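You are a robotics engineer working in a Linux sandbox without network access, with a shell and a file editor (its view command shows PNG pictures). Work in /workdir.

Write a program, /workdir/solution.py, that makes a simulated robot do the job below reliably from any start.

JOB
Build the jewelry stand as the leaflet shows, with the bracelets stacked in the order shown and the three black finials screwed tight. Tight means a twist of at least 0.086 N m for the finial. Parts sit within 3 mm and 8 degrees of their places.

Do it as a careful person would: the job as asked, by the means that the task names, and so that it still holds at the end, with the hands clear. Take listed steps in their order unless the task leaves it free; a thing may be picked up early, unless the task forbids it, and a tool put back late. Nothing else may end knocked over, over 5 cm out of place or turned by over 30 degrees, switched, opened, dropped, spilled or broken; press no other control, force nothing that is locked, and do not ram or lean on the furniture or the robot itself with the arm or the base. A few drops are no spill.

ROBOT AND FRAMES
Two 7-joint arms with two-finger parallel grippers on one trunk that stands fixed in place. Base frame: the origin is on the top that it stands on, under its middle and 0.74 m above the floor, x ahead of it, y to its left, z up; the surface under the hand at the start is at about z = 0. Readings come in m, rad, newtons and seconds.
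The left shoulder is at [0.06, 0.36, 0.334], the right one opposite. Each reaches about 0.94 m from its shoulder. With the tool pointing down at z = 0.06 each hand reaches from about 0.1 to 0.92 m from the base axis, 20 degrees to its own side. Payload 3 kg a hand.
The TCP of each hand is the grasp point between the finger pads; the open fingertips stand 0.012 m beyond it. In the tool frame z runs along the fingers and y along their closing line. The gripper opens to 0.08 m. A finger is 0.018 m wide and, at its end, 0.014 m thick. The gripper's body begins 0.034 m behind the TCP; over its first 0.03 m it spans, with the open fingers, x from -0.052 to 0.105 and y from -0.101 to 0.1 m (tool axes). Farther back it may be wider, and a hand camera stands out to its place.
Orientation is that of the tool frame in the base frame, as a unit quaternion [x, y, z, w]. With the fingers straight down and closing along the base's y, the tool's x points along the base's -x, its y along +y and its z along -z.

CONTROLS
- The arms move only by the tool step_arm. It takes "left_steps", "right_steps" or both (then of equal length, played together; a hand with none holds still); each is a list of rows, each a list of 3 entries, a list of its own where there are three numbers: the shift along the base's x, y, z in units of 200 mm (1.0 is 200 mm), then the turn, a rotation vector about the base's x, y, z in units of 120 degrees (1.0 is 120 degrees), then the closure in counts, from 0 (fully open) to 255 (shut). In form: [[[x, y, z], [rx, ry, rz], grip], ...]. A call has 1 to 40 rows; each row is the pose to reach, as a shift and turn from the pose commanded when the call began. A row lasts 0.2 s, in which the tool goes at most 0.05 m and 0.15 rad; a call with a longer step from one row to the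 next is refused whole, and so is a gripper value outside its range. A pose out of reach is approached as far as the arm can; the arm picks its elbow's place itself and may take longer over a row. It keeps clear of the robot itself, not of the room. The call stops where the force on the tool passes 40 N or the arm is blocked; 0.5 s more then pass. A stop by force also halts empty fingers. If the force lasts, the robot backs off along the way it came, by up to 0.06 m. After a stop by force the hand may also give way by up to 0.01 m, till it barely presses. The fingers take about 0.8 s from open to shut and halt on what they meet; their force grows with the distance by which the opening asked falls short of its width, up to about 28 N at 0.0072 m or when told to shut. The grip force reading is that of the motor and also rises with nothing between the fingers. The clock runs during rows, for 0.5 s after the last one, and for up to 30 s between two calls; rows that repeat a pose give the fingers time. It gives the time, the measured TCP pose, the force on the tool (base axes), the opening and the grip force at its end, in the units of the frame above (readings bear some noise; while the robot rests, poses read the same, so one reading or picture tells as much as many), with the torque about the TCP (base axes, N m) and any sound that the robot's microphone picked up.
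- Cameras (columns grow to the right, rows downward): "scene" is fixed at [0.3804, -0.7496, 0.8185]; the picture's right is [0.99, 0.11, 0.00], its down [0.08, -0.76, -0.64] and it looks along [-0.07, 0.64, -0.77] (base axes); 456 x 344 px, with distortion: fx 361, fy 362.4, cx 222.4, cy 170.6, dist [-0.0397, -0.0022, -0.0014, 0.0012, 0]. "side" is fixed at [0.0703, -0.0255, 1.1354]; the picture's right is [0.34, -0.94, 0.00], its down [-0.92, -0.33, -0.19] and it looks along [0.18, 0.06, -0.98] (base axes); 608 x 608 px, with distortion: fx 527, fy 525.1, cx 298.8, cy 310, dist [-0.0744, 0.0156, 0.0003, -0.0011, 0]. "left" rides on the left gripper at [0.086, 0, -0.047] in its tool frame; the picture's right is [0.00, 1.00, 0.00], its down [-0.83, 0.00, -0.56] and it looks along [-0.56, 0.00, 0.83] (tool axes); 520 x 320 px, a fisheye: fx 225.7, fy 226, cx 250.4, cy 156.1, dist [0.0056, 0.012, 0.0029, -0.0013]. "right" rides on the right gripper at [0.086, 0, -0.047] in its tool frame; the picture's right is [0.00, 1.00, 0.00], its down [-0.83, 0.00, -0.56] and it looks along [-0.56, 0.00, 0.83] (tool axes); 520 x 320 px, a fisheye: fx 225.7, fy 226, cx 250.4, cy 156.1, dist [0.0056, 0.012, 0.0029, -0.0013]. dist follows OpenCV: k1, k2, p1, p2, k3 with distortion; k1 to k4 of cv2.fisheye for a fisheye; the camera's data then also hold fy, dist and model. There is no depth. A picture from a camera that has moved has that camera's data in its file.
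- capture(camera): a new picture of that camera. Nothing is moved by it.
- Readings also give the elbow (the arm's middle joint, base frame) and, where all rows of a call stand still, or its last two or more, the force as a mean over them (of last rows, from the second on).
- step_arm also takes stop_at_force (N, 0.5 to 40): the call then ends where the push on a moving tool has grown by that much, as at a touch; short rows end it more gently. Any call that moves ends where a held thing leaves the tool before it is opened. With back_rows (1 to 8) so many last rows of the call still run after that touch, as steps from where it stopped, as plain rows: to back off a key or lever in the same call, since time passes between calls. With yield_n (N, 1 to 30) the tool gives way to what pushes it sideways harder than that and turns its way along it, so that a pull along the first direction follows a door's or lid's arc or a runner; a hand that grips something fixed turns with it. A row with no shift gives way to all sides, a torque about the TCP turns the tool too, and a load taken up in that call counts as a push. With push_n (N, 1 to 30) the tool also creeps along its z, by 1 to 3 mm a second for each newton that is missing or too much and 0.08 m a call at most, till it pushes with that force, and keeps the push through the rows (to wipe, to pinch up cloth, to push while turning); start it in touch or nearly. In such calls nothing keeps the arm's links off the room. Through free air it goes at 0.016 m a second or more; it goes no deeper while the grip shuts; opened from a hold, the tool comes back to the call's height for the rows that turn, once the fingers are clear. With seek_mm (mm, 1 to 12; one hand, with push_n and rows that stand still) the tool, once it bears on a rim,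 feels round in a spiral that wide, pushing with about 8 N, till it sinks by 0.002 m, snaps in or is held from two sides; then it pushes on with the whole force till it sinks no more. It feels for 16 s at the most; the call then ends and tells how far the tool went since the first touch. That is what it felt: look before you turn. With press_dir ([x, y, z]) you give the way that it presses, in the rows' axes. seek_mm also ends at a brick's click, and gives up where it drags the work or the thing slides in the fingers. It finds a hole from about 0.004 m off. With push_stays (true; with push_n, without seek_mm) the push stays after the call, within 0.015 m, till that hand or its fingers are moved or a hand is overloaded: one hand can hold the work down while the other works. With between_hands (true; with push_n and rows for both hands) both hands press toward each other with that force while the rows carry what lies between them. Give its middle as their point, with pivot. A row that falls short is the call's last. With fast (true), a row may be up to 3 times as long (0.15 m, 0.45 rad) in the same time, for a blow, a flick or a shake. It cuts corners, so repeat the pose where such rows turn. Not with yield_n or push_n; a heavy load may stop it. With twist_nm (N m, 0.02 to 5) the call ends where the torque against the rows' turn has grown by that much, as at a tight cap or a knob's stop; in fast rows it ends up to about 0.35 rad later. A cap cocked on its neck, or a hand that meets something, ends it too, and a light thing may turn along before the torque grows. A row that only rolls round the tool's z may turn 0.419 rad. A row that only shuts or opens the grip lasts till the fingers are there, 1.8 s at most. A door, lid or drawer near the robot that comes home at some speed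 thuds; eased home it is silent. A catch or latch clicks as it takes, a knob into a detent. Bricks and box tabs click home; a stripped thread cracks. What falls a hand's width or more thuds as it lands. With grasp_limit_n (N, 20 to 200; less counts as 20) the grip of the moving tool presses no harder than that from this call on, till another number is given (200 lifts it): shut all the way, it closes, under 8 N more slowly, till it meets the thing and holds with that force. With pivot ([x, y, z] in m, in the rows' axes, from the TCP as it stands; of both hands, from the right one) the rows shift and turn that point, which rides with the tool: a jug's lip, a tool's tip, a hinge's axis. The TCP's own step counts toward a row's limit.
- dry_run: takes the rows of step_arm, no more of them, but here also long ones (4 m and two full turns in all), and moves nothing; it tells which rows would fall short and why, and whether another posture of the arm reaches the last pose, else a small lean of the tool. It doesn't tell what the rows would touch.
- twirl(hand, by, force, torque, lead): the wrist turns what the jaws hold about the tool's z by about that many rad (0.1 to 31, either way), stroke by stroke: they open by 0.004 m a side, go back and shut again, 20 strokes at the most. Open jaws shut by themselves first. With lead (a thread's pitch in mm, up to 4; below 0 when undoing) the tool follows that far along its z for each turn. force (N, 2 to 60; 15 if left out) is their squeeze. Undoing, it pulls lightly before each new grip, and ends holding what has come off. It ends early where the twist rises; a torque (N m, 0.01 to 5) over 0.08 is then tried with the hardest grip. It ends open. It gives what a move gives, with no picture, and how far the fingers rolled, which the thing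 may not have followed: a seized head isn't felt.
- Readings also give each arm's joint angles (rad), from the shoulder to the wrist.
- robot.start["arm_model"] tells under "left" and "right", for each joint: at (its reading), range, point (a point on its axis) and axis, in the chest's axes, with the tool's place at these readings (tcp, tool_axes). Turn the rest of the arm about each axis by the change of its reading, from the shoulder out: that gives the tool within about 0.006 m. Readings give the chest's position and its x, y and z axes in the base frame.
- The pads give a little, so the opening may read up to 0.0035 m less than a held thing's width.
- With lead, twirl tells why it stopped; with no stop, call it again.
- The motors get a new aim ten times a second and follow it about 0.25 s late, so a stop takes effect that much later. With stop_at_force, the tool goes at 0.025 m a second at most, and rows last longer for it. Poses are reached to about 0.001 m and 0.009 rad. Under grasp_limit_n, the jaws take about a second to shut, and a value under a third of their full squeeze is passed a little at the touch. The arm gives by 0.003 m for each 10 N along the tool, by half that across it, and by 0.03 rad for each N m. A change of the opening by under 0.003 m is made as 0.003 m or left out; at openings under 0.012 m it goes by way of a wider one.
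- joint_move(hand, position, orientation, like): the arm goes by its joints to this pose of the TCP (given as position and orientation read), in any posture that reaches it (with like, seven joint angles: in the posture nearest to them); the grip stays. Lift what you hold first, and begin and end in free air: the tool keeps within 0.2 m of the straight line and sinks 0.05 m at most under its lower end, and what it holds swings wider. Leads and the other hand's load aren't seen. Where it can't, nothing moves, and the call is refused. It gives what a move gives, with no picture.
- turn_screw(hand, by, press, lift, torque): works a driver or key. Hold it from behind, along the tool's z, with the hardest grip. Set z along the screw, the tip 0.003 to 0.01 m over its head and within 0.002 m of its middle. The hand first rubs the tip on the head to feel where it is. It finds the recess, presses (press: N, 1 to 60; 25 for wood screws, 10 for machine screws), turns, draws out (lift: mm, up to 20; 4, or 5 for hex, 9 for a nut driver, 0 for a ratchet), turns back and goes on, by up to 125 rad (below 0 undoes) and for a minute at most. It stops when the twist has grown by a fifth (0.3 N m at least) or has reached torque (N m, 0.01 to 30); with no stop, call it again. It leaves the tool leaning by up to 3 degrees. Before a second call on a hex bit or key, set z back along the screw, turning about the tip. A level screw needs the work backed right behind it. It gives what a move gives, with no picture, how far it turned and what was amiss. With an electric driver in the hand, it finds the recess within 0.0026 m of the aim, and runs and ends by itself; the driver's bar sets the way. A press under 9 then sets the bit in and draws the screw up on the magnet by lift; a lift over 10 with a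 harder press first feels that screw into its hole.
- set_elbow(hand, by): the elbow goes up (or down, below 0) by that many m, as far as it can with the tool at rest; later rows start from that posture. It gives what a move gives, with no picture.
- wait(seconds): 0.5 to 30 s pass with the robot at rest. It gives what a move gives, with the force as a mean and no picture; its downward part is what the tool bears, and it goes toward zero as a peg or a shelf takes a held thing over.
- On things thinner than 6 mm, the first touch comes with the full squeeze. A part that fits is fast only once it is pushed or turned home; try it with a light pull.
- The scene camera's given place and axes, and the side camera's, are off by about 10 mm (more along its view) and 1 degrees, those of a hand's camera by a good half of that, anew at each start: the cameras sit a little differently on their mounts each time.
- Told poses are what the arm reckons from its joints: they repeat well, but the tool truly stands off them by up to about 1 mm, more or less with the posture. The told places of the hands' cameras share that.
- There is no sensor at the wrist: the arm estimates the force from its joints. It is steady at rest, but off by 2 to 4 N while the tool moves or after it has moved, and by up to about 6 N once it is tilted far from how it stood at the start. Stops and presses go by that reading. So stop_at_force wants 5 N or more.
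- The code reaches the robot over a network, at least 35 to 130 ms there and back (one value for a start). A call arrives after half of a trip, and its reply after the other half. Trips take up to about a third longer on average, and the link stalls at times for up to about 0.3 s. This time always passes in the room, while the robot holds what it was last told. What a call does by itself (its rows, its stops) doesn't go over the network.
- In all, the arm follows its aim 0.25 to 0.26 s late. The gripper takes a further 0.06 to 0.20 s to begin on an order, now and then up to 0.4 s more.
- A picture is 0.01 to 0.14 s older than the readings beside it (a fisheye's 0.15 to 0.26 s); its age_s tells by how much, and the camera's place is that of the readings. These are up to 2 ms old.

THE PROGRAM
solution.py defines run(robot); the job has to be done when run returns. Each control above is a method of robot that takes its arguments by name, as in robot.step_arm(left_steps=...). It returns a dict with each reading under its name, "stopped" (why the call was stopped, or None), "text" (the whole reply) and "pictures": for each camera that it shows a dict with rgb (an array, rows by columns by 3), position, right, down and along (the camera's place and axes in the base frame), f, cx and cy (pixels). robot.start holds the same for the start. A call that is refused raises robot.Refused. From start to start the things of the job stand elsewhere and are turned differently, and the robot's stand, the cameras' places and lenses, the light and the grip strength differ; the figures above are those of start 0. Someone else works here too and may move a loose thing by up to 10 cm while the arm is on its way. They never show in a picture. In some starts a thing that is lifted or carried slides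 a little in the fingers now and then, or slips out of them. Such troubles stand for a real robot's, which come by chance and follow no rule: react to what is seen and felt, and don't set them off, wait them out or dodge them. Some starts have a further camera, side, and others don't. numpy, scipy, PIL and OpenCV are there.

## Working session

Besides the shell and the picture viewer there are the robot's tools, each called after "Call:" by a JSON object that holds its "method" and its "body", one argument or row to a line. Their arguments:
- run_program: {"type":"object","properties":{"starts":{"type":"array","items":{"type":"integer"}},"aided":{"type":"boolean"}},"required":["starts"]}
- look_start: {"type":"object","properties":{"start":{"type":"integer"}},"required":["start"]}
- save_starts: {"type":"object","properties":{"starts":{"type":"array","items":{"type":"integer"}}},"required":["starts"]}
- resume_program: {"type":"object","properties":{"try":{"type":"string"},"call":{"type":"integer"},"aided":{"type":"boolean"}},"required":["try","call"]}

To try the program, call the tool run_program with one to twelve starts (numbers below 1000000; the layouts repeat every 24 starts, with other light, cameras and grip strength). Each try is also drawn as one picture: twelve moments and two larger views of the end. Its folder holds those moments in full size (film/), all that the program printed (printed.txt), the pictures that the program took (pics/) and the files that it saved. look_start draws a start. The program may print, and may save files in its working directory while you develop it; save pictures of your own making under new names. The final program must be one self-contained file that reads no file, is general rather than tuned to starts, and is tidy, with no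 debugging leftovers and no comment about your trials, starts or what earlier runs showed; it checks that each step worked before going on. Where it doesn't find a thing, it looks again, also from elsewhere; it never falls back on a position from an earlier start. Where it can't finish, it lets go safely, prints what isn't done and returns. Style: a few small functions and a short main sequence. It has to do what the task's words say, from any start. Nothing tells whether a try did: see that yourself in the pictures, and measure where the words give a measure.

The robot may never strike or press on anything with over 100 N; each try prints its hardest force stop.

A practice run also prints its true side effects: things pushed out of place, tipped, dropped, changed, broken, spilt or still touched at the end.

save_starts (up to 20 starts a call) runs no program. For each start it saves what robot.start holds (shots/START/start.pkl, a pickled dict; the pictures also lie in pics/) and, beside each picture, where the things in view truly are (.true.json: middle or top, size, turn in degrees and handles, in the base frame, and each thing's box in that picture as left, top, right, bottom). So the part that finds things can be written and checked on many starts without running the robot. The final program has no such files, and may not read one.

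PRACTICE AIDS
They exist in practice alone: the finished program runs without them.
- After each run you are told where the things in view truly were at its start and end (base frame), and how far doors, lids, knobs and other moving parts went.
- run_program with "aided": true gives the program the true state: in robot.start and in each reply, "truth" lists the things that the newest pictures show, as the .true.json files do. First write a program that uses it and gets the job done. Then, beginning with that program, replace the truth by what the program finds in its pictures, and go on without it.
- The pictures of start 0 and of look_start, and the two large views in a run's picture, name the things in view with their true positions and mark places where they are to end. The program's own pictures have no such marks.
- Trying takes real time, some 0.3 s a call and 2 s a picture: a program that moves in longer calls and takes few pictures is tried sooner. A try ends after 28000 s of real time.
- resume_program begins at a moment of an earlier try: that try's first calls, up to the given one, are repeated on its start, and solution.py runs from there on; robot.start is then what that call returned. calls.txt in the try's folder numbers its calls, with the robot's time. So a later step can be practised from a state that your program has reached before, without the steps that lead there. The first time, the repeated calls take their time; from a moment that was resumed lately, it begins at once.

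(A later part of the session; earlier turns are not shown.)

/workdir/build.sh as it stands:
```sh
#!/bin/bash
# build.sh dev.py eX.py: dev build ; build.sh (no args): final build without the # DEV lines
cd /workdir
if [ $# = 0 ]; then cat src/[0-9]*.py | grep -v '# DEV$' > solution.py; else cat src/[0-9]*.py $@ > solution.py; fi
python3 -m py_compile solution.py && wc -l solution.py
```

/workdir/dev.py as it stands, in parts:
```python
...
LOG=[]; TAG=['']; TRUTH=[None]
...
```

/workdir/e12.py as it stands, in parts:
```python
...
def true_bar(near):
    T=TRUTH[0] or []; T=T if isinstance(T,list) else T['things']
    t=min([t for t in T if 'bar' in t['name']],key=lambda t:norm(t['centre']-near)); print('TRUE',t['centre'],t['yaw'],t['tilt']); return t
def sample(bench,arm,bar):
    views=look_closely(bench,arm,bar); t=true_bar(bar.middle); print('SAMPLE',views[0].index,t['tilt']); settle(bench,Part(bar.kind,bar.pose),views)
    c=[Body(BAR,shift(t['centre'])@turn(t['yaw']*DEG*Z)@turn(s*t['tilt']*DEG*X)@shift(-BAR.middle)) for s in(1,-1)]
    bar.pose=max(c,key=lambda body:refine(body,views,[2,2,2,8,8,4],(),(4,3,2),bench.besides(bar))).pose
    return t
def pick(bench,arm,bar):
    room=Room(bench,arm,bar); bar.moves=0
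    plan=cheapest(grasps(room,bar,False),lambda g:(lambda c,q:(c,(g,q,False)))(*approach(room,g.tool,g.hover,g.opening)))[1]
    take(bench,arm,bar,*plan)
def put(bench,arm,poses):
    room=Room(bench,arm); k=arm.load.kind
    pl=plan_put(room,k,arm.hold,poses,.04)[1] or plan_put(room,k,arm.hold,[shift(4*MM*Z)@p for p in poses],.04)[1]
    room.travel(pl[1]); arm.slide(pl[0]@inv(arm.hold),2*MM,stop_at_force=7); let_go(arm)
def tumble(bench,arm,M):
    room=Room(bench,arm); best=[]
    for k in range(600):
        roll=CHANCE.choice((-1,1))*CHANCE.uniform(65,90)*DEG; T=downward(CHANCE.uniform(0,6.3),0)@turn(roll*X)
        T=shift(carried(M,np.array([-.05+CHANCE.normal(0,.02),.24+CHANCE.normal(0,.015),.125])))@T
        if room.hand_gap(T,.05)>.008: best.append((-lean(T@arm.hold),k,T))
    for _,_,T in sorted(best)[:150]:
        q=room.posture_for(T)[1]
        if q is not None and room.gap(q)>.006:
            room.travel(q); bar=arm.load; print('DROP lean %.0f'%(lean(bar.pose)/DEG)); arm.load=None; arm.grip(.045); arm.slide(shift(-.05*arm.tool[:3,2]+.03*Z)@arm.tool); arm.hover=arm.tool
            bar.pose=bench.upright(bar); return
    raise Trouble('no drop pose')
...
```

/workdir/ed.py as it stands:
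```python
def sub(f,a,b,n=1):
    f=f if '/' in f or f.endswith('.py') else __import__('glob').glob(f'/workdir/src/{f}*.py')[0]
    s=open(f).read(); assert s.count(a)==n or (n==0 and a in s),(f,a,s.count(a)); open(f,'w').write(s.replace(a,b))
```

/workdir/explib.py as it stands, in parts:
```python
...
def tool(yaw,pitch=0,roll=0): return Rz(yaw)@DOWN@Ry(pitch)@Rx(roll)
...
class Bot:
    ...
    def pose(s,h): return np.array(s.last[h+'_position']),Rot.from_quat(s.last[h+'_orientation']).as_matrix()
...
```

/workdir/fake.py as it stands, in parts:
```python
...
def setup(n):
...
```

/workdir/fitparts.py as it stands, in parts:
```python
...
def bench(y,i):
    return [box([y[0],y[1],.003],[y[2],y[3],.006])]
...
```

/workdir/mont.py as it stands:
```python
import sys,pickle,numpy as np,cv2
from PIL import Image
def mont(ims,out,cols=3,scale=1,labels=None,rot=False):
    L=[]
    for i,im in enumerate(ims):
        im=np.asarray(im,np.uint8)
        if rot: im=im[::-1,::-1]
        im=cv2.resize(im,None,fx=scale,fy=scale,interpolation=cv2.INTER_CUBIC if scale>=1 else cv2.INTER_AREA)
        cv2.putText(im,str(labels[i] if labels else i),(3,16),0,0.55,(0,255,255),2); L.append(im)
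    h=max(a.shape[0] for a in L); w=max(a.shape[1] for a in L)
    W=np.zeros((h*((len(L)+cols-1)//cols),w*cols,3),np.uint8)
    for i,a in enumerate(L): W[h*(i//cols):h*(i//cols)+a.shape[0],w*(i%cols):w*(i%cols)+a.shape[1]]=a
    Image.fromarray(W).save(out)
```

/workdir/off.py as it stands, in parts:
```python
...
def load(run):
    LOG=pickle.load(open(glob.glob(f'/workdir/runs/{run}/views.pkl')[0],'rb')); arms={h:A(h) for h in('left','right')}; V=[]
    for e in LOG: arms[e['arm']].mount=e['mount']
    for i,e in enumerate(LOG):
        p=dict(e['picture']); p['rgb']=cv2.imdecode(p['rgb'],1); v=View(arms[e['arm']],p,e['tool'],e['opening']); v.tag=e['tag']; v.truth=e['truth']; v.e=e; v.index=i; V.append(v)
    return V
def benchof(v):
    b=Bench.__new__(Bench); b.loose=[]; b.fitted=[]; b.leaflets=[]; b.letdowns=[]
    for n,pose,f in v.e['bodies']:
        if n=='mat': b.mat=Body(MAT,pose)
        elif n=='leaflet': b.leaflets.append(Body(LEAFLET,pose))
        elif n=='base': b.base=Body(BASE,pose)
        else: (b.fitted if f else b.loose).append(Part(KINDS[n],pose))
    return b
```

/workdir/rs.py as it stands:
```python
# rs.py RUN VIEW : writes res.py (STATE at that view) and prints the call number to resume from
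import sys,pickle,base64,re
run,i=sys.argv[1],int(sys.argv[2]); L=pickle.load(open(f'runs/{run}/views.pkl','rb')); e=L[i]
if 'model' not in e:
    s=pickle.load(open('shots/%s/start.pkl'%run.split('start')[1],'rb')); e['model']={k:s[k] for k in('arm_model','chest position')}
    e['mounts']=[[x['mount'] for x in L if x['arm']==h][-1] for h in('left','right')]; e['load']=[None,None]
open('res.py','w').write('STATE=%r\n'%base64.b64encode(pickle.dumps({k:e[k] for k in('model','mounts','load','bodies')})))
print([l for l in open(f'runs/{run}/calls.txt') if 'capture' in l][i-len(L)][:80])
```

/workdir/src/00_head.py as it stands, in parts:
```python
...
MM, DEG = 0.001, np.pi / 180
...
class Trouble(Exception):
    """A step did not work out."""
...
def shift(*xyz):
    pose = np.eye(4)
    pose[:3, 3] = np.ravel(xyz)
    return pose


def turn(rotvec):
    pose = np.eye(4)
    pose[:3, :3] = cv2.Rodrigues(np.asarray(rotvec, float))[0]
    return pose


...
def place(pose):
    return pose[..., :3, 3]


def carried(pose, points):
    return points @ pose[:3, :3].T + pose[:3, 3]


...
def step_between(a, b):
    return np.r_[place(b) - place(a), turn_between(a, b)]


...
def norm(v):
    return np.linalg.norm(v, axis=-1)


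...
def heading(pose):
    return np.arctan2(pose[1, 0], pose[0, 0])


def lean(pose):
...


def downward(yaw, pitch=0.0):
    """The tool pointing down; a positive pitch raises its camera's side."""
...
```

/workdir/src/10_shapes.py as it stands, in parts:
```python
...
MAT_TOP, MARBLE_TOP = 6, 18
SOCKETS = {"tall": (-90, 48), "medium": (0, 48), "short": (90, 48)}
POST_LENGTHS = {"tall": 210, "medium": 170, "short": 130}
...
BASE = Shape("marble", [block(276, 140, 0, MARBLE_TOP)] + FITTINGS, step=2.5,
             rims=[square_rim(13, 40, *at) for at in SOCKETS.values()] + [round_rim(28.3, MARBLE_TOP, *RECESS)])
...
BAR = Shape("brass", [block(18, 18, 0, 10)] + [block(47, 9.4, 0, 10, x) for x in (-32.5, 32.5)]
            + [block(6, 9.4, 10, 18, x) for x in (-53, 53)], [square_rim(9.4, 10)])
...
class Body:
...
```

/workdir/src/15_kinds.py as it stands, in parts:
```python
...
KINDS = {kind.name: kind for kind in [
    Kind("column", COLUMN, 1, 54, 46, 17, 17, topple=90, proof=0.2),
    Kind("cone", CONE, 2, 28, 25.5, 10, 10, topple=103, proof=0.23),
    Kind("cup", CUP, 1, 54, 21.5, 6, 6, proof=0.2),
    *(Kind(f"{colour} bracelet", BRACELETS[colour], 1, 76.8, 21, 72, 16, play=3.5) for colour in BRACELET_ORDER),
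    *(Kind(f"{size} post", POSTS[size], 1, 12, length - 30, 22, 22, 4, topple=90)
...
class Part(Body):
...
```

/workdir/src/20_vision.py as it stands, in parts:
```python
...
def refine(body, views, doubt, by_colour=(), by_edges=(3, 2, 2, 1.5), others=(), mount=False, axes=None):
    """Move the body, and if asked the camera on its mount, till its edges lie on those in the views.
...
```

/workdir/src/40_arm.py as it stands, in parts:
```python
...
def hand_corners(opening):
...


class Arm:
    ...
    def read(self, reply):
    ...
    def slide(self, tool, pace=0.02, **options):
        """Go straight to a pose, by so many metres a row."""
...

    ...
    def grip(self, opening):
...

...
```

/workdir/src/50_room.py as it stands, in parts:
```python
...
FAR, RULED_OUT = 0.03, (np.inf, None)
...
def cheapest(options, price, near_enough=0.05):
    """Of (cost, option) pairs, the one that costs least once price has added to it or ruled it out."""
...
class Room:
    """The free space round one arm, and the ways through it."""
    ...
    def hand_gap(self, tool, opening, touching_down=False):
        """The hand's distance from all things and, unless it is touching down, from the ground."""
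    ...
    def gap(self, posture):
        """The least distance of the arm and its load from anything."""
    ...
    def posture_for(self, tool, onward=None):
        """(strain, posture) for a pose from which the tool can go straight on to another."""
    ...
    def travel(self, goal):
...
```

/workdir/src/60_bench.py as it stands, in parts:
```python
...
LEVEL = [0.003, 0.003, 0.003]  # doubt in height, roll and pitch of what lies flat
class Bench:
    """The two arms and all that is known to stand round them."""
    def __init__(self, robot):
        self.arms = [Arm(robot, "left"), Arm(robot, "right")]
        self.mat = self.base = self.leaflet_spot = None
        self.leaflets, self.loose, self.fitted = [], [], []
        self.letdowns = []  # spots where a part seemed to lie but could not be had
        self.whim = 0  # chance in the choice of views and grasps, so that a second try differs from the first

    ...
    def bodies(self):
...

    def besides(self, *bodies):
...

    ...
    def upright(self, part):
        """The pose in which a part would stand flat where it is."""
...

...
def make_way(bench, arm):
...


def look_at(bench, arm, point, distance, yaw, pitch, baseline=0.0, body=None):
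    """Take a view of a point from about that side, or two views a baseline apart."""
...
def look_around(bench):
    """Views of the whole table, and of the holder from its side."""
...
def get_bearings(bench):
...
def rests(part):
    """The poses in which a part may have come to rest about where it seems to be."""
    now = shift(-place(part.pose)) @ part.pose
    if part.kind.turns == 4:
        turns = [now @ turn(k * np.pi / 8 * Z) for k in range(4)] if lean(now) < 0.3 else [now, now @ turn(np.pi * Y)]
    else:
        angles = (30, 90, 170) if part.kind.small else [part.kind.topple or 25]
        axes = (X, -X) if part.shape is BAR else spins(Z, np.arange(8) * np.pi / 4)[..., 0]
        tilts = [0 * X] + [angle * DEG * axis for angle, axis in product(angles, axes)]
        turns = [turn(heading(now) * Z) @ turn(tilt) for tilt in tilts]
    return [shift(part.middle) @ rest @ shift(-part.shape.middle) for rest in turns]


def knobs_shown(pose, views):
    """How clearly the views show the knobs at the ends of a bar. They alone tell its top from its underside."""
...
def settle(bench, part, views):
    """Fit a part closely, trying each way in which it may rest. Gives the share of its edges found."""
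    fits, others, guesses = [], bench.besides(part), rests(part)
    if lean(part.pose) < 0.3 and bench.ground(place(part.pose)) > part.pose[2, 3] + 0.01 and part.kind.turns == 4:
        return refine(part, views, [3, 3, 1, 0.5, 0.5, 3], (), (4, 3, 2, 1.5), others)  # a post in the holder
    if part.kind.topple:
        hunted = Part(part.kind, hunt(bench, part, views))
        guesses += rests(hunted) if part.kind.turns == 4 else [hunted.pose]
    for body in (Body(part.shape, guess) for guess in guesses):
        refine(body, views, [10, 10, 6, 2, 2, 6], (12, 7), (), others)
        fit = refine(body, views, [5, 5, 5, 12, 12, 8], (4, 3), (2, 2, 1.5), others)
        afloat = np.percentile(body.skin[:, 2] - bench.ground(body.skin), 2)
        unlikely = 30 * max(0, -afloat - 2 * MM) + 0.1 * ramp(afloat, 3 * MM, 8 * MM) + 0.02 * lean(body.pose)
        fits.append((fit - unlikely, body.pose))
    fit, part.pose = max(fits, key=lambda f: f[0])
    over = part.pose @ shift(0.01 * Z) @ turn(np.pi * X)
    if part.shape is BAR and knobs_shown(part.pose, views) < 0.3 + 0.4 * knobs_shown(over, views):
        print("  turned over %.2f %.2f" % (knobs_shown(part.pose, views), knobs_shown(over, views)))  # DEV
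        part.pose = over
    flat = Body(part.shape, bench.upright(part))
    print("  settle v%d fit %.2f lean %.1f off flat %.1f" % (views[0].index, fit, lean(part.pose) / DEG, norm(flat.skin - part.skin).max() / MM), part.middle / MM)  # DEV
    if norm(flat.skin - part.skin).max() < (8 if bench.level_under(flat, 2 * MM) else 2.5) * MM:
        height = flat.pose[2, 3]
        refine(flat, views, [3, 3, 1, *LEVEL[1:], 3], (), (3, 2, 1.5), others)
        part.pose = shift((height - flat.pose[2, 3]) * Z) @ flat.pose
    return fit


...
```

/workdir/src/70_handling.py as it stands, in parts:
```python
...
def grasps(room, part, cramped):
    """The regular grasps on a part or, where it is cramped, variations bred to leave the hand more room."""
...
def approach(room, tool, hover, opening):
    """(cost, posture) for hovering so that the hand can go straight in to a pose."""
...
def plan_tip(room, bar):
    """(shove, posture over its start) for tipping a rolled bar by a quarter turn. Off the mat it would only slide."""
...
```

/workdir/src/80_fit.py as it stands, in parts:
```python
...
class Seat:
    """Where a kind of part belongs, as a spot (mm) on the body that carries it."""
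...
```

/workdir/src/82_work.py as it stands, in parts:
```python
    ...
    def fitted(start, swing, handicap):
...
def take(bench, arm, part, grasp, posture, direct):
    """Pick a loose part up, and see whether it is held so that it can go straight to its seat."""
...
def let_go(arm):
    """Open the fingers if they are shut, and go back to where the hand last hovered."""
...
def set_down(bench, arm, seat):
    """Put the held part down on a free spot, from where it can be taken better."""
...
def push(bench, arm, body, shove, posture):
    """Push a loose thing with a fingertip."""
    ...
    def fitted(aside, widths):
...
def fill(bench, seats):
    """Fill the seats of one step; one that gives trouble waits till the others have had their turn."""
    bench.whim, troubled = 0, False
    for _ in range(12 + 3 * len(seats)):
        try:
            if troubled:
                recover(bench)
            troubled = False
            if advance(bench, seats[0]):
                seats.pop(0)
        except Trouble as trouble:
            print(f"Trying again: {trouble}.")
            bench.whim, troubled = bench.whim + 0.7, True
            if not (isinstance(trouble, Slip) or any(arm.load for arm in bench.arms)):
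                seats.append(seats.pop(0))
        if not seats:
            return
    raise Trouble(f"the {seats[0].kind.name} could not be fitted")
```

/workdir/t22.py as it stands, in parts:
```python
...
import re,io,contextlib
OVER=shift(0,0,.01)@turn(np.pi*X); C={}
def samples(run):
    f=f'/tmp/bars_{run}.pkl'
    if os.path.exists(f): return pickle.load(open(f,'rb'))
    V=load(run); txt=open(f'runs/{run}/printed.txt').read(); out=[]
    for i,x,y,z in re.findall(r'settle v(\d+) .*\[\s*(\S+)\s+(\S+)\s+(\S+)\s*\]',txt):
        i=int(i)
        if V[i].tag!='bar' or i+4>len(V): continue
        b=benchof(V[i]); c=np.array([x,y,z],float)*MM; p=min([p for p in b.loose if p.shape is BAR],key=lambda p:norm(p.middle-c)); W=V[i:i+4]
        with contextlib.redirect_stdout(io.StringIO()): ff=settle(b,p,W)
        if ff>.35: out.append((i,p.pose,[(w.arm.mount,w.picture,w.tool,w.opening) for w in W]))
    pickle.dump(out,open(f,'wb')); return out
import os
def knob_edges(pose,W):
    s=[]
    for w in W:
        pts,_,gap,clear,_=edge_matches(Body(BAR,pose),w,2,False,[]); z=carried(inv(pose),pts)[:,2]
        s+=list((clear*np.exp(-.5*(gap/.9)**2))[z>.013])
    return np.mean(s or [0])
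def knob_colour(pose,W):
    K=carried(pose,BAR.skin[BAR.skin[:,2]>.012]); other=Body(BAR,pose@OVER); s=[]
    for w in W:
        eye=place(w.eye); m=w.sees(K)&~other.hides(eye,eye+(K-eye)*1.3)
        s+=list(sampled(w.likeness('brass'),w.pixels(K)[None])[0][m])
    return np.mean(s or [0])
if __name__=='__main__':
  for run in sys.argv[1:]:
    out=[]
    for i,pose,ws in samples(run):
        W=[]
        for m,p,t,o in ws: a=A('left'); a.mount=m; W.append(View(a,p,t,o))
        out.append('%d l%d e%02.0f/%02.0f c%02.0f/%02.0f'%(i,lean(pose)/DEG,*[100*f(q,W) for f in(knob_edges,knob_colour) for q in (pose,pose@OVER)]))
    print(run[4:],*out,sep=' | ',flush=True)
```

```bash
cd /workdir && cat > t28.py <<'E'
from off import *
U=np.array([MM]*3+[DEG]*3)
for run in sys.argv[1:]:
    V=load(run); b=benchof(V[20]); L,R=V[2:7],V[7:12]
    if not all(v.arm.name=='left' for v in L) or not all(v.arm.name=='right' for v in R): print(run,'skip'); continue
    res=[]
    for W in (L,R):
        arm=W[0].arm; m0=arm.mount; r=[]
        for extra in ([],[v for v in V[12:18] if v.arm is arm],[v for v in V[:2]+V[12:18] if v.arm is arm]):
            arm.mount=m0; base=Body(BASE,b.base.pose); refine(base,W,[5,5,5,3,3,5],(),(6,4,3,2,1.5))
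            for k in range(2): f=refine(base,W+extra,[20,20,5,3,3,5],(),(4,3,2,2,1.5),b.besides(b.base),mount=True)
            r.append(np.r_[(step_between(b.base.pose,base.pose)/U)[[2,5]],f])
        res.append(r)
    print(run,*['| dz %4.1f dyaw %5.2f fit %.2f %.2f'%(l[0]-r[0],l[1]-r[1],l[2],r[2]) for l,r in zip(*res)],flush=True)
E
time python3 t28.py 044_start95 044_start93 044_start85 030_start9 030_start6 030_start17 030_start18 027_start60 027_start61 027_start67 027_start68 027_start69 027_start70 027_start71 026_start27 026_start29 026_start31 026_start33
```

```text
044_start95 | dz -1.7 dyaw -1.60 fit 0.78 0.84 | dz -1.4 dyaw -0.01 fit 0.72 0.84 | dz -1.6 dyaw -0.03 fit 0.73 0.82
044_start93 | dz  0.6 dyaw  0.14 fit 0.77 0.78 | dz  1.5 dyaw  0.10 fit 0.72 0.77 | dz  1.3 dyaw  0.10 fit 0.71 0.75
044_start85 | dz -0.6 dyaw  1.04 fit 0.84 0.80 | dz -0.7 dyaw  0.06 fit 0.80 0.80 | dz -0.7 dyaw  0.06 fit 0.80 0.80
030_start9 | dz  1.7 dyaw  0.42 fit 0.78 0.79 | dz  0.9 dyaw  0.14 fit 0.73 0.78 | dz  1.0 dyaw  0.13 fit 0.73 0.77
030_start6 | dz -1.3 dyaw  0.97 fit 0.77 0.76 | dz -0.9 dyaw -0.14 fit 0.75 0.75 | dz -0.9 dyaw -0.16 fit 0.75 0.75
030_start17 | dz  0.9 dyaw -0.75 fit 0.82 0.81 | dz  0.7 dyaw -0.00 fit 0.79 0.80 | dz  0.8 dyaw  0.00 fit 0.79 0.80
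030_start18 | dz  0.1 dyaw  0.05 fit 0.84 0.80 | dz -0.5 dyaw  0.18 fit 0.81 0.79 | dz -0.3 dyaw  0.18 fit 0.80 0.78
027_start60 | dz  0.4 dyaw -0.10 fit 0.82 0.82 | dz  0.4 dyaw  0.19 fit 0.79 0.82 | dz  0.3 dyaw  0.17 fit 0.78 0.81
027_start61 | dz -0.8 dyaw  0.33 fit 0.83 0.82 | dz -0.9 dyaw  0.02 fit 0.77 0.82 | dz -1.0 dyaw  0.01 fit 0.76 0.81
027_start67 | dz  1.0 dyaw  0.07 fit 0.82 0.80 | dz  0.6 dyaw  0.05 fit 0.77 0.80 | dz  0.7 dyaw  0.05 fit 0.76 0.79
027_start68 | dz  0.2 dyaw  0.83 fit 0.81 0.81 | dz -0.3 dyaw -0.01 fit 0.77 0.81 | dz -0.3 dyaw -0.02 fit 0.76 0.80
027_start69 | dz  0.3 dyaw  0.48 fit 0.83 0.81 | dz -0.2 dyaw  0.16 fit 0.79 0.81 | dz -0.1 dyaw  0.15 fit 0.78 0.81
027_start70 | dz -0.2 dyaw  0.74 fit 0.81 0.78 | dz -0.6 dyaw -0.06 fit 0.77 0.79 | dz -0.5 dyaw -0.06 fit 0.76 0.78
027_start71 | dz  0.2 dyaw  0.31 fit 0.82 0.80 | dz  0.3 dyaw -0.03 fit 0.80 0.80 | dz  0.5 dyaw -0.02 fit 0.79 0.80
026_start27 | dz  0.3 dyaw  0.42 fit 0.79 0.83 | dz  0.8 dyaw  0.04 fit 0.77 0.82 | dz  1.0 dyaw  0.05 fit 0.76 0.83
026_start29 | dz -0.5 dyaw -0.10 fit 0.83 0.81 | dz -0.4 dyaw -0.07 fit 0.78 0.80 | dz -0.4 dyaw -0.09 fit 0.78 0.80
026_start31 | dz -0.3 dyaw  0.55 fit 0.79 0.81 | dz -0.7 dyaw  0.02 fit 0.77 0.81 | dz -0.9 dyaw -0.02 fit 0.76 0.80
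026_start33 | dz  0.9 dyaw -0.23 fit 0.81 0.81 | dz  0.4 dyaw -0.00 fit 0.77 0.82 | dz  0.7 dyaw  0.04 fit 0.77 0.81
real	1m48.008s
user	1m46.010s
sys	0m1.475s
```

```bash
cd /workdir && for r in 042_start14 042_start20 043_start14 043_start44; do echo $r; grep -h "^SAMPLE\|DROP\|TROUBLE\|Error" runs/$r/printed.txt | tr '\n' ';' | cut -c1-700; echo; done; sed -n 40,98p src/40_arm.py; grep -n "BAR\b" src/10_shapes.py src/15_kinds.py; grep -n -A3 "^BAR" src/1*.py
```

```text
042_start14
SAMPLE 18 0;SAMPLE 25 0;SAMPLE 32 0;SAMPLE 39 0;SAMPLE 46 0;SAMPLE 53 0;SAMPLE 60 0;SAMPLE 67 0;

042_start20
SAMPLE 18 0;SAMPLE 25 0;SAMPLE 32 0;SAMPLE 39 0;SAMPLE 44 0;SAMPLE 51 0;

043_start14
SAMPLE 19 0;DROP lean 100;SAMPLE 26 95;TypeError: Value after * must be an iterable, not NoneType;

043_start44
SAMPLE 19 0;DROP lean 100;SAMPLE 26 90;DROP lean 178;SAMPLE 33 0;DROP lean 90;SAMPLE 40 5;DROP lean 92;SAMPLE 47 85;DROP lean 178;SAMPLE 54 28;DROP lean 113;SAMPLE 61 180;TypeError: 'NoneType' object is not subscriptable;

        self.mount = inv(self.tool) @ eye

    def read(self, reply):
        self.tool = shift(reply[f"{self.name}_position"])
        self.tool[:3, :3] = Rotation.from_quat(reply[f"{self.name}_orientation"]).as_matrix()
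        self.joints = np.array(reply[f"{self.name}_joint angles"])
        self.force = np.array(reply[f"{self.name}_ft_force"])
        self.opening = reply[f"{self.name}_gripper_width"]
        if self.load:
            self.load.pose = self.tool @ self.hold

    def call(self, control, **arguments):
        try:
            reply = getattr(self.robot, control)(**arguments)
        except self.robot.Refused as refusal:
            raise Refusal(f"{control} was refused: {refusal}")
        self.read(reply)
        if self.load and self.opening < 0.4 * self.load.kind.width * MM:
            lost, self.load = self.load, None
            lost.pose, lost.fallen = shift((MAT_TOP * MM - lost.skin[:, 2].min()) * Z) @ lost.pose, True
            raise Slip(f"the {lost.kind.name} slipped out of the fingers")
        return reply

    def steps(self, steps, openings=None, **options):
        rows = []
        for i, step in enumerate(steps):
            if openings:
                self.closure = int(np.clip(255 * (1 - openings[i] / WIDE), 0, 255))
            rows.append([(step[:3] / 0.2).tolist(), (step[3:] / (120 * DEG)).tolist(), self.closure])
        return self.call("step_arm", **{f"{self.name}_steps": rows}, **options)

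    def slide(self, tool, pace=0.02, **options):
        """Go straight to a pose, by so many metres a row."""
        step = step_between(self.tool, tool)
        count = min(40, int(max(norm(step[:3]) / pace, norm(step[3:]) / 0.12)) + 1)
        return self.steps([step * (i + 1) / count for i in range(count)], **options)

    def swing(self, posture):
        tool = self.linkage.frames(posture)[2][0]
        self.call("joint_move", hand=self.name, position=place(tool).tolist(), like=posture.tolist(),
                  orientation=Rotation.from_matrix(tool[:3, :3]).as_quat().tolist())

    def is_at(self, tool):
        return norm(place(tool - self.tool)) < 6 * MM and norm(turn_between(self.tool, tool)) < 2 * DEG

    def grip(self, opening):
        self.steps([np.zeros(6)], [opening])

    def look(self):
        self.call("wait", seconds=0.5)
        return View(self, self.robot.capture(camera=self.name)["pictures"][self.name], self.tool, self.opening)

    def balls(self, postures, table):
        """The middles of the balls in each posture, and their radii."""
        axes, origins, _ = self.linkage.frames(postures)
        middles = [origins[joint] + axes[joint] @ np.multiply(middle, MM) for joint, *middle, _ in table]
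        return np.stack(middles, axis=1), np.array(table)[:, 4] * MM


src/10_shapes.py:112:BAR = Shape("brass", [block(18, 18, 0, 10)] + [block(47, 9.4, 0, 10, x) for x in (-32.5, 32.5)]
src/15_kinds.py:31:    Kind("bar", BAR, 3, 18, 13.5, 19, 10, 2, small=True),
src/15_kinds.py:43:        return self.shape is BAR and lean(self.pose) > 1.1
src/10_shapes.py:112:BAR = Shape("brass", [block(18, 18, 0, 10)] + [block(47, 9.4, 0, 10, x) for x in (-32.5, 32.5)]
src/10_shapes.py-113-            + [block(6, 9.4, 10, 18, x) for x in (-53, 53)], [square_rim(9.4, 10)])
src/10_shapes.py-114-FINIAL = Shape("black", [lathed([(11.9, 0), (11.9, 13.5), (10, 18.5), (6.8, 21.5), (3.5, 23)])])
src/10_shapes.py-115-
```

```bash
cd /workdir && python3 - <<'E'
from ed import sub
sub('60','''    views = views + look_around(bench)
    refine(bench.mat, views, [10, 10, *LEVEL, 2], (6, 4, 3), (), bench.bodies())
''','''    views = views + look_around(bench)
    for arm in bench.arms:  # only views that have the base far off their middle tell how a camera is rolled
        own = [view for view in views if view.arm is arm]
        fit = refine(bench.base, own, [20, 20, 5, 3, 3, 5], (), (6, 4, 3, 3, 2, 2, 1.5), mount=True)
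        print("recalibrated", arm.name, "%.2f" % fit, place(arm.mount) * 1000, bench.base.middle * 1000, heading(bench.base.pose) / DEG)  # DEV
    refine(bench.mat, views, [10, 10, *LEVEL, 2], (6, 4, 3), (), bench.bodies())
''')
E
cat > t28.py <<'E'
from off import *
U=np.array([MM]*3+[DEG]*3)
for run in sys.argv[1:]:
    V=load(run); b=benchof(V[20]); base=Body(BASE,b.base.pose); r=[]
    for n in('left','right'):
        f=refine(base,[v for v in V[2:18] if v.arm.name==n],[20,20,5,3,3,5],(),(6,4,3,3,2,2,1.5),mount=True); r.append(np.r_[step_between(b.base.pose,base.pose)/U,f])
    print(run,r[0]-r[1],'%.2f %.2f'%(r[0][6],r[1][6]),flush=True)
E
python3 t28.py 044_start95 044_start93 044_start85 030_start9 030_start6 030_start17 027_start68 027_start70
```

```text
044_start95 [-0.8  0.9 -1.4  0.1 -0.  -0.  -0.1] 0.72 0.84
044_start93 [-0.6  0.3  1.4  0.1 -0.1  0.1 -0. ] 0.72 0.77
044_start85 [-0.6  0.4 -0.7  0.2  0.1  0.1 -0. ] 0.80 0.80
030_start9 [-0.6  0.   0.9  0.1  0.   0.1 -0. ] 0.73 0.78
030_start6 [-0.5  0.  -0.9  0.1  0.2 -0.1 -0. ] 0.75 0.75
030_start17 [ 0.3 -0.3  0.7  0.   0.1 -0.  -0. ] 0.79 0.80
027_start68 [-0.4 -0.5 -0.3  0.1  0.1 -0.  -0. ] 0.77 0.81
027_start70 [-0.1 -0.6 -0.6  0.1  0.  -0.1 -0. ] 0.77 0.79
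```

```bash
cd /workdir && python3 - <<'E'
from ed import sub
sub('60','''    if part.shape is BAR and knobs_shown(part.pose, views) < 0.3 + 0.4 * knobs_shown(over, views):
''','''    if part.kind is KINDS["bar"] in bench.upset and knobs_shown(part.pose, views) < 0.3 + 0.4 * knobs_shown(over, views):
''')
sub('60','''        self.whim = 0 ''','''        self.upset = set()  # the kinds of part that have given trouble, and so may have been turned over
        self.whim = 0 ''')
sub('90','''            bench.whim, troubled = bench.whim + 0.7, True
''','''            bench.whim, troubled = bench.whim + 0.7, True
            bench.upset.add(seats[0].kind)
''') if 0 else sub('82','''            bench.whim, troubled = bench.whim + 0.7, True
''','''            bench.whim, troubled = bench.whim + 0.7, True
            bench.upset.add(seats[0].kind)
''')
E
sed -i 's/b.letdowns=\[\]/b.letdowns=[]; b.upset=set()/' off.py
python3 - <<'E'
s=open('/workdir/e12.py').read()
s=s[:s.index('def put(')]+s[s.index('def tumble('):s.index('@wrap')]
s=s.replace("    take(bench,arm,bar,*plan)","    if not plan: raise Trouble('no grasp')\n    take(bench,arm,bar,*plan)")
s+='''OVER=shift(0,0,.01)@turn(np.pi*X)
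@wrap
def run(robot):
    bench=Bench(robot); get_bearings(bench); arm=bench.arms[0]; k=KINDS['bar']; TAG[0]='bar'; M=bench.mat.pose; make_way(bench,arm); n=0
    bar=min([p for p in bench.loose if p.kind is k],key=lambda p:norm(p.middle-carried(M,np.array([-.05,.24,0]))))
    for i in range(16):
      try:
        look_at(bench,arm,bar.middle,.25,0,0); t=true_bar(bar.middle); bar.pose=shift(t['centre'])@turn(t['yaw']*DEG*Z)@shift(-BAR.middle)
        t=sample(bench,arm,bar)
        if 60<t['tilt']<140:
            fake=Part(k,bar.pose@OVER); plan=plan_tip(Room(bench,arm,bar),fake)
            if plan: print('TIP BACK'); push(bench,arm,bar,*plan); continue
        if t['tilt']>140:
            n+=1
            if n==4: break
            bench.whim=1.5; sample(bench,arm,bar); bench.whim=0
        pick(bench,arm,bar); print('HELD',len(LOG)-1,t['tilt'])
        if t['tilt']<140: tumble(bench,arm,M); continue
        bench.whim=2; bar.moves=0; set_down(bench,arm,None); bench.whim=0
      except Trouble as e: print('TROUBLE',e); let_go(arm); bench.whim+=.5
    if n:
        print('RECOVERY'); bench.whim=0; TAG[0]='post'
        fill(bench,[Seat(KINDS['short post'],bench.base,(*SOCKETS['short'],MARBLE_TOP))]); TAG[0]='bar'
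        bench.upset.add(k); bar.pose=bench.upright(bar); bar.moves=0
        global choose
        _choose=choose
        def choose(bench,parts,*a):
            mine=[p for p in parts if p.kind is not k or all(norm(p.middle-o)>.02 for o in others)]
            return _choose(bench,mine,*a)
        others=[p.middle for p in bench.loose if p.kind is k and p is not bar]
        fill(bench,[Seat(k,bench.fitted[0],(0,0,POST_LENGTHS['short']-19))])
'''
open('/workdir/e13.py','w').write(s)
E
./build.sh dev.py e13.py
```

```text
2237 solution.py
```

Call:
{"method": "run_program", "body": {
  "starts": [44,14],
  "aided": true
}}

```text
start 44: the program ran to its end; ended at 772 s after 501 calls; force stops 0; side effects: none; picture: runs/045_start44/film.png
truly, at the start (base frame, m): marble base middle [0.346, 0.15, 0.026], turned -90.0 degrees; bracelet column middle [0.471, -0.01, 0.042], turned -86.0 degrees; resin bracelet middle [0.269, -0.17, 0.014], turned -117.0 degrees; resin bracelet middle [0.286, -0.065, 0.014], turned -90.0 degrees; resin bracelet middle [0.438, -0.161, 0.014], turned -157.0 degrees; ring cone middle [0.398, 0.319, 0.035], turned -168.0 degrees; ring cone middle [0.402, 0.371, 0.035], turned -61.0 degrees; earring cup middle [0.462, 0.126, 0.015], turned -7.0 degrees; tall brass post middle [0.441, 0.405, 0.111], turned -90.0 degrees; necklace bar middle [0.309, 0.549, 0.015], turned -9.0 degrees; medium brass post middle [0.441, 0.46, 0.091], turned -90.0 degrees; necklace bar middle [0.306, 0.39, 0.023], turned -90.0 degrees; short brass post middle [0.441, 0.35, 0.071], turned -90.0 degrees; necklace bar middle [0.493, 0.528, 0.015], turned 37.0 degrees; finial middle [0.204, 0.461, 0.012], turned -52.0 degrees; finial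 middle [0.227, 0.604, 0.012], turned 160.0 degrees
truly, at the end (base frame, m): marble base middle [0.346, 0.15, 0.026], turned -90.0 degrees; bracelet column middle [0.471, -0.01, 0.042], turned -86.0 degrees; resin bracelet middle [0.269, -0.17, 0.014], turned -117.0 degrees; resin bracelet middle [0.286, -0.065, 0.014], turned -90.0 degrees; resin bracelet middle [0.438, -0.161, 0.014], turned -157.0 degrees; ring cone middle [0.399, 0.32, 0.035], turned -166.0 degrees; ring cone middle [0.403, 0.366, 0.035], turned -57.0 degrees; earring cup middle [0.462, 0.126, 0.015], turned -7.0 degrees; tall brass post middle [0.441, 0.405, 0.111], turned -90.0 degrees; necklace bar middle [0.309, 0.549, 0.015], turned -9.0 degrees; medium brass post middle [0.441, 0.46, 0.091], turned -90.0 degrees; necklace bar middle [0.372, 0.32, 0.025], turned -68.0 degrees; short brass post middle [0.441, 0.35, 0.071], turned -90.0 degrees; necklace bar middle [0.493, 0.528, 0.015], turned 37.0 degrees; finial middle [0.204, 0.461, 0.012], turned -52.0 degrees; finial middle [0.227, 0.604, 0.012], turned 160.0 degrees

start 14: the program ran to its end; ended at 648 s after 466 calls; force stops 0; side effects: none; picture: runs/045_start14/film.png
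truly, at the start (base frame, m): marble base middle [0.346, 0.05, 0.026], turned -90.0 degrees; bracelet column middle [0.4, -0.145, 0.042], turned -62.0 degrees; resin bracelet middle [0.172, -0.223, 0.008], turned 98.0 degrees; resin bracelet middle [0.286, -0.165, 0.014], turned -90.0 degrees; resin bracelet middle [0.481, -0.257, 0.014], turned -108.0 degrees; ring cone middle [0.466, 0.15, 0.035], turned -90.0 degrees; ring cone middle [0.471, 0.069, 0.035], turned -91.0 degrees; earring cup middle [0.464, -0.025, 0.015], turned -90.0 degrees; tall brass post middle [0.441, 0.305, 0.111], turned -90.0 degrees; necklace bar middle [0.216, 0.283, 0.017], turned 62.0 degrees; medium brass post middle [0.441, 0.36, 0.091], turned -90.0 degrees; necklace bar middle [0.306, 0.29, 0.023], turned -90.0 degrees; short brass post middle [0.441, 0.25, 0.071], turned -90.0 degrees; necklace bar middle [0.502, 0.395, 0.014], turned 65.0 degrees; finial middle [0.226, 0.12, 0.018], turned -107.0 degrees; finial middle [0.339, 0.504, 0.012], turned 37.0 degrees
truly, at the end (base frame, m): marble base middle [0.346, 0.05, 0.026], turned -90.0 degrees; bracelet column middle [0.4, -0.145, 0.042], turned -62.0 degrees; resin bracelet middle [0.172, -0.223, 0.008], turned 98.0 degrees; resin bracelet middle [0.286, -0.165, 0.014], turned -90.0 degrees; resin bracelet middle [0.481, -0.257, 0.014], turned -108.0 degrees; ring cone middle [0.466, 0.15, 0.035], turned -90.0 degrees; ring cone middle [0.471, 0.069, 0.035], turned -91.0 degrees; earring cup middle [0.464, -0.025, 0.015], turned -90.0 degrees; tall brass post middle [0.441, 0.305, 0.111], turned -90.0 degrees; necklace bar middle [0.192, 0.263, 0.009], turned 101.0 degrees; medium brass post middle [0.441, 0.36,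 0.091], turned -90.0 degrees; necklace bar middle [0.24, 0.302, 0.016], turned -170.0 degrees; short brass post middle [0.441, 0.25, 0.071], turned -90.0 degrees; necklace bar middle [0.502, 0.395, 0.014], turned 65.0 degrees; finial middle [0.226, 0.12, 0.018], turned -107.0 degrees; finial middle [0.339, 0.504, 0.012], turned 37.0 degrees
```

```bash
cd /workdir; for r in 045_start44 045_start14; do echo $r; grep -h "^SAMPLE\|DROP\|TROUBLE\|Error\|TIP\|RECOV\|recalib" runs/$r/printed.txt | tr '\n' ';' | cut -c1-1500; echo; done
```

```text
045_start44
recalibrated left 0.81 [ 78.37  -4.88 -30.33] [345.86 150.02  25.57] -89.95721353930092;recalibrated right 0.81 [ 88.1   -0.46 -56.06] [346.45 150.42  25.13] -89.95316506641153;SAMPLE 19 0;DROP lean 99;SAMPLE 26 90;DROP lean 177;SAMPLE 33 82;TROUBLE the fingers missed the bar;SAMPLE 39 85;TROUBLE no grasp;SAMPLE 44 85;TROUBLE the left arm stopped on its way;SAMPLE 49 85;TROUBLE no grasp;SAMPLE 54 85;TROUBLE the fingers missed the bar;SAMPLE 60 0;DROP lean 90;SAMPLE 67 90;TROUBLE the fingers missed the bar;SAMPLE 73 90;TROUBLE the fingers missed the bar;SAMPLE 79 90;TROUBLE the fingers missed the bar;SAMPLE 85 90;TROUBLE the fingers missed the bar;SAMPLE 91 90;TROUBLE the fingers met something on their way down to the bar;SAMPLE 97 90;DROP lean 175;SAMPLE 104 12;TROUBLE the left arm has no clear way;SAMPLE 109 12;DROP lean 93;

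045_start14
recalibrated left 0.78 [ 89.65   4.14 -54.42] [346.26  49.88  25.75] -89.92074648540901;recalibrated right 0.78 [ 80.66   6.16 -54.52] [346.38  50.22  26.19] -90.12077302591945;SAMPLE 19 0;DROP lean 93;SAMPLE 26 87;TROUBLE the fingers met something on their way down to the bar;SAMPLE 32 86;TROUBLE the fingers met something on their way down to the bar;SAMPLE 38 86;TROUBLE the fingers met something on their way down to the bar;SAMPLE 44 86;TROUBLE the fingers met something on their way down to the bar;SAMPLE 50 86;TROUBLE the fingers met something on their way down to the bar;SAMPLE 56 86;TROUBLE the fingers met something on their way down to the bar;SAMPLE 62 86;TROUBLE the fingers met something on their way down to the bar;SAMPLE 68 86;TROUBLE the fingers met something on their way down to the bar;SAMPLE 74 88;TROUBLE the fingers met something on their way down to the bar;SAMPLE 80 90;TROUBLE the fingers met something on their way down to the bar;SAMPLE 86 89;TROUBLE the fingers met something on their way down to the bar;SAMPLE 92 90;TROUBLE the fingers missed the bar;SAMPLE 98 90;TROUBLE the fingers missed the bar;SAMPLE 104 90;TROUBLE no grasp;SAMPLE 109 90;TROUBLE the fingers missed the bar;
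```

```bash
cd /workdir && sed -n 1,200p src/50_room.py | grep -n "def \|class " ; grep -n -A12 "^def cheapest" src/*.py | cut -d- -f3- ; grep -n -A4 "^def downward" src/00_head.py; cat fake.py | head -40
```

```text
7:def cheapest(options, price, near_enough=0.05):
19:class Room:
22:    def __init__(self, bench, arm, without=None, parked=False):
32:    def hand_gap(self, tool, opening, touching_down=False):
46:    def body_gap(self, body):
49:    def link_gaps(self, postures):
58:    def gap(self, posture):
67:    def posture_for(self, tool, onward=None):
81:    def passable(self, start, end, margin):
99:    def stops(self, posture):
110:    def bridges(self, start, goal):
119:    def way_out(self, posture, margin):
131:    def chain(self, stops, margin):
151:    def route(self, goal):
166:    def go(self, posture):
189:    def travel(self, goal):
src/50_room.py:7:def cheapest(options, price, near_enough=0.05):
    """Of (cost, option) pairs, the one that costs least once price has added to it or ruled it out."""
    best = np.inf, None
    for cost, option in sorted(options, key=lambda pair: pair[0]):
        if cost > best[0] - near_enough:
            break
        extra, result = price(option)
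        if cost + extra < best[0]:
            best = cost + extra, result
    return best


class Room:
91:def downward(yaw, pitch=0.0):
92-    """The tool pointing down; a positive pitch raises its camera's side."""
93-    return turn(yaw * Z) @ turn((np.pi + pitch) * Y)
94-
95-
# kinematic stand-in for the robot, for planning tests
from off import *
import json
class Fake:
    class Refused(Exception): pass
    def __init__(s,n):
        s.start=pickle.load(open(f'/workdir/shots/{n}/start.pkl','rb')); s.L={h:Linkage(s.start['arm_model'][h],s.start['chest position']) for h in('left','right')}
        s.q={h:np.array(s.start[h+'_joint angles']) for h in s.L}; s.w={h:.08 for h in s.L}; s.t=0; s.n=0; s.minw=0
    def rep(s):
        r={'stopped':None,'text':''}; s.n+=1
        for h in s.L:
            T=s.L[h].frames(s.q[h])[2][0]; r.update({h+'_position':place(T),h+'_orientation':Rotation.from_matrix(T[:3,:3]).as_quat(),h+'_joint angles':s.q[h],h+'_ft_force':[0,0,0],h+'_wrist_torque':[0,0,0],h+'_gripper_width':s.w[h]})
        return r
    def wait(s,seconds): s.t+=seconds; return s.rep()
    def capture(s,camera): return s.start
    def joint_move(s,hand,position,orientation,like): s.t+=1+1.28*abs(like-s.q[hand]).max(); s.q[hand]=np.array(like); return s.rep()
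    def step_arm(s,**k):
        for h in s.L:
            T=s.L[h].frames(s.q[h])[2][0]
            for a,b,g in k.get(h+'_steps',[]):
                s.q[h]=s.L[h].followed(s.q[h],nudged(T,np.r_[np.multiply(a,.2),np.multiply(b,120*DEG)]),1)[-1]; s.w[h]=max(s.minw,.08*(1-g/255)); s.t+=.2
                if s.L[h].slack(s.q[h])<0: print('!! joint limit',h)
        s.t+=.5; return s.rep()
def truth(n):
    T={}
    for f in glob.glob(f'/workdir/shots/{n}/pics/*.true.json'):
        for t in json.load(open(f))['things']: T[(t['name'],tuple(t['centre']))]=t
    return list(T.values())
def setup(n):
    r=Fake(n); b=Bench(r); cols=list(BRACELET_ORDER)
    for t in truth(n):
        nm=t['name']; R=turn(t['yaw']*DEG*Z); c=np.array(t['centre'])
        if nm=='marble base': b.base=Body(BASE,shift(c)@R@shift(-BASE.middle)); continue
        k=KINDS[cols.pop()+' bracelet' if nm=='resin bracelet' else nm.replace('brass ','') if 'post' in nm else nm.split()[-1]]
        if k.name=='tall post': b.mat=Body(MAT,shift(c[0]-.085,c[1]-.255,0))
        if t['tilt']>12: R=R@turn(t['tilt']*DEG*X)
        p=Part(k,shift(c)@R@shift(-k.shape.middle)); b.loose.append(p)
    b.leaflets=[Body(LEAFLET,b.mat.pose@shift(.163,[-50,22,51,-10,-5,40,50,20,-10,-50,41,128,30,0,0,-13,-70,0,10,0,-50,20,0,0][n]*MM,0))]
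    b.leaflet_spot=b.leaflets[0].middle
    for a in b.arms:
```

```bash
cd /workdir && cat > flipl.py <<'E'
def flip_plans(bench,arm,bar):
    room=Room(bench,arm,bar); M=bench.mat.pose
    def releases(hold):
        out=[]
        for pitch in np.arange(-120,121,5)*DEG:
            T=downward(0,pitch); P=T@hold; low=carried(P,BAR.skin)[:,2].min()
            if carried(T,hand_corners(.04))[:,2].min()>low+6*MM: out.append((lean(P),pitch,low))
        return sorted(out)[::-1]
    def price(o):
        g,pitch,low=o
        c,q=approach(room,g.tool,g.hover,g.opening)
        if q is None: return RULED_OUT
        for x,y in ((-.04,.24),(-.02,.24),(-.07,.24)):
          for yaw in (np.pi/2,-np.pi/2,1.2,-1.2,1.9,-1.9):
            T=downward(yaw,pitch); mid=carried(T@g.hold,BAR.middle); T=shift(*(carried(M,np.array([x,y,0]))-mid)[:2],.009-low)@T
            if room.hand_gap(T,.05)>.004 and room.hand_gap(shift(.04*Z)@T,.05)>.008:
                p=room.posture_for(shift(.04*Z)@T,T)[1]
                if p is not None and room.gap(p)>.004: return 0,(g,q,T,p)
        return RULED_OUT
    G=[g for c,g in grasps(room,bar,False) if abs(g.tool[:3,1]@bar.pose[:3,0])<.1]
    return cheapest([(-l,(g,pitch,low)) for g in G for l,pitch,low in releases(g.hold)[:8:2]],price)
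E
cat > t29.py <<'E'
from fake import *
exec(open('flipl.py').read())
for n in (14,20,17):
    b=setup(n); b=b[1] if isinstance(b,tuple) else b; M=b.mat.pose; arm=b.arms[0]
    bar=min([p for p in b.loose if p.shape is BAR],key=lambda p:norm(p.middle-carried(M,np.array([-.05,.24,0]))))
    t=time.time(); c,pl=flip_plans(b,arm,bar); print(n,bar.middle,c/DEG,time.time()-t)
E
tail -4 fake.py; python3 t29.py
```

```text
    for a,m,l in zip(b.arms,e['mounts'],e['load']):
        a.mount=m; a.read(r.rep()); a.hover=a.tool
        if l: a.load=b.loose[l[0]]; a.hold,a.gripped,_,a.hover=l[1:]; a.closure=255; r.minw=a.opening
    return r,b
14 [0.3 0.3 0. ] -114.0 0.5817961692810059
20 [0.3 0.4 0. ] -114.0 0.5927677154541016
17 [0.2 0.2 0. ] -97.00000000000001 0.5078213214874268
```

```bash
cd /workdir && python3 - <<'E'
s=open('e13.py').read()
a=s.index('def tumble('); b=s.index('OVER=')
s=s[:a]+open('flipl.py').read()+'''def flip(bench,arm,bar):
    c,pl=flip_plans(bench,arm,bar)
    if not pl: raise Trouble('no flip')
    g,q,T,p=pl; take(bench,arm,bar,g,q,False); Room(bench,arm).travel(p); arm.slide(T,2*MM,stop_at_force=7); print('DROP lean %.0f'%(lean(bar.pose)/DEG))
    arm.load=None; arm.grip(.03); arm.slide(shift(-.05*arm.tool[:3,2]+.02*Z)@arm.tool); arm.hover=arm.tool; bar.pose=bench.upright(bar)
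'''+s[b:]
s=s.replace('''        if 60<t['tilt']<140:
            fake=Part(k,bar.pose@OVER); plan=plan_tip(Room(bench,arm,bar),fake)
            if plan: print('TIP BACK'); push(bench,arm,bar,*plan); continue
''','''        if 60<t['tilt']<140:
            fake=Part(k,bar.pose@OVER); plan=plan_tip(Room(bench,arm,bar),fake)
            if plan: print('TIP BACK'); push(bench,arm,bar,*plan); continue
            raise SystemError('side')
        if t['tilt']<60: flip(bench,arm,bar); continue
''').replace("        if t['tilt']<140: tumble(bench,arm,M); continue\n","").replace('range(16)','range(8)')
open('e13.py','w').write(s)
E
./build.sh dev.py e13.py
```

```text
2252 solution.py
```

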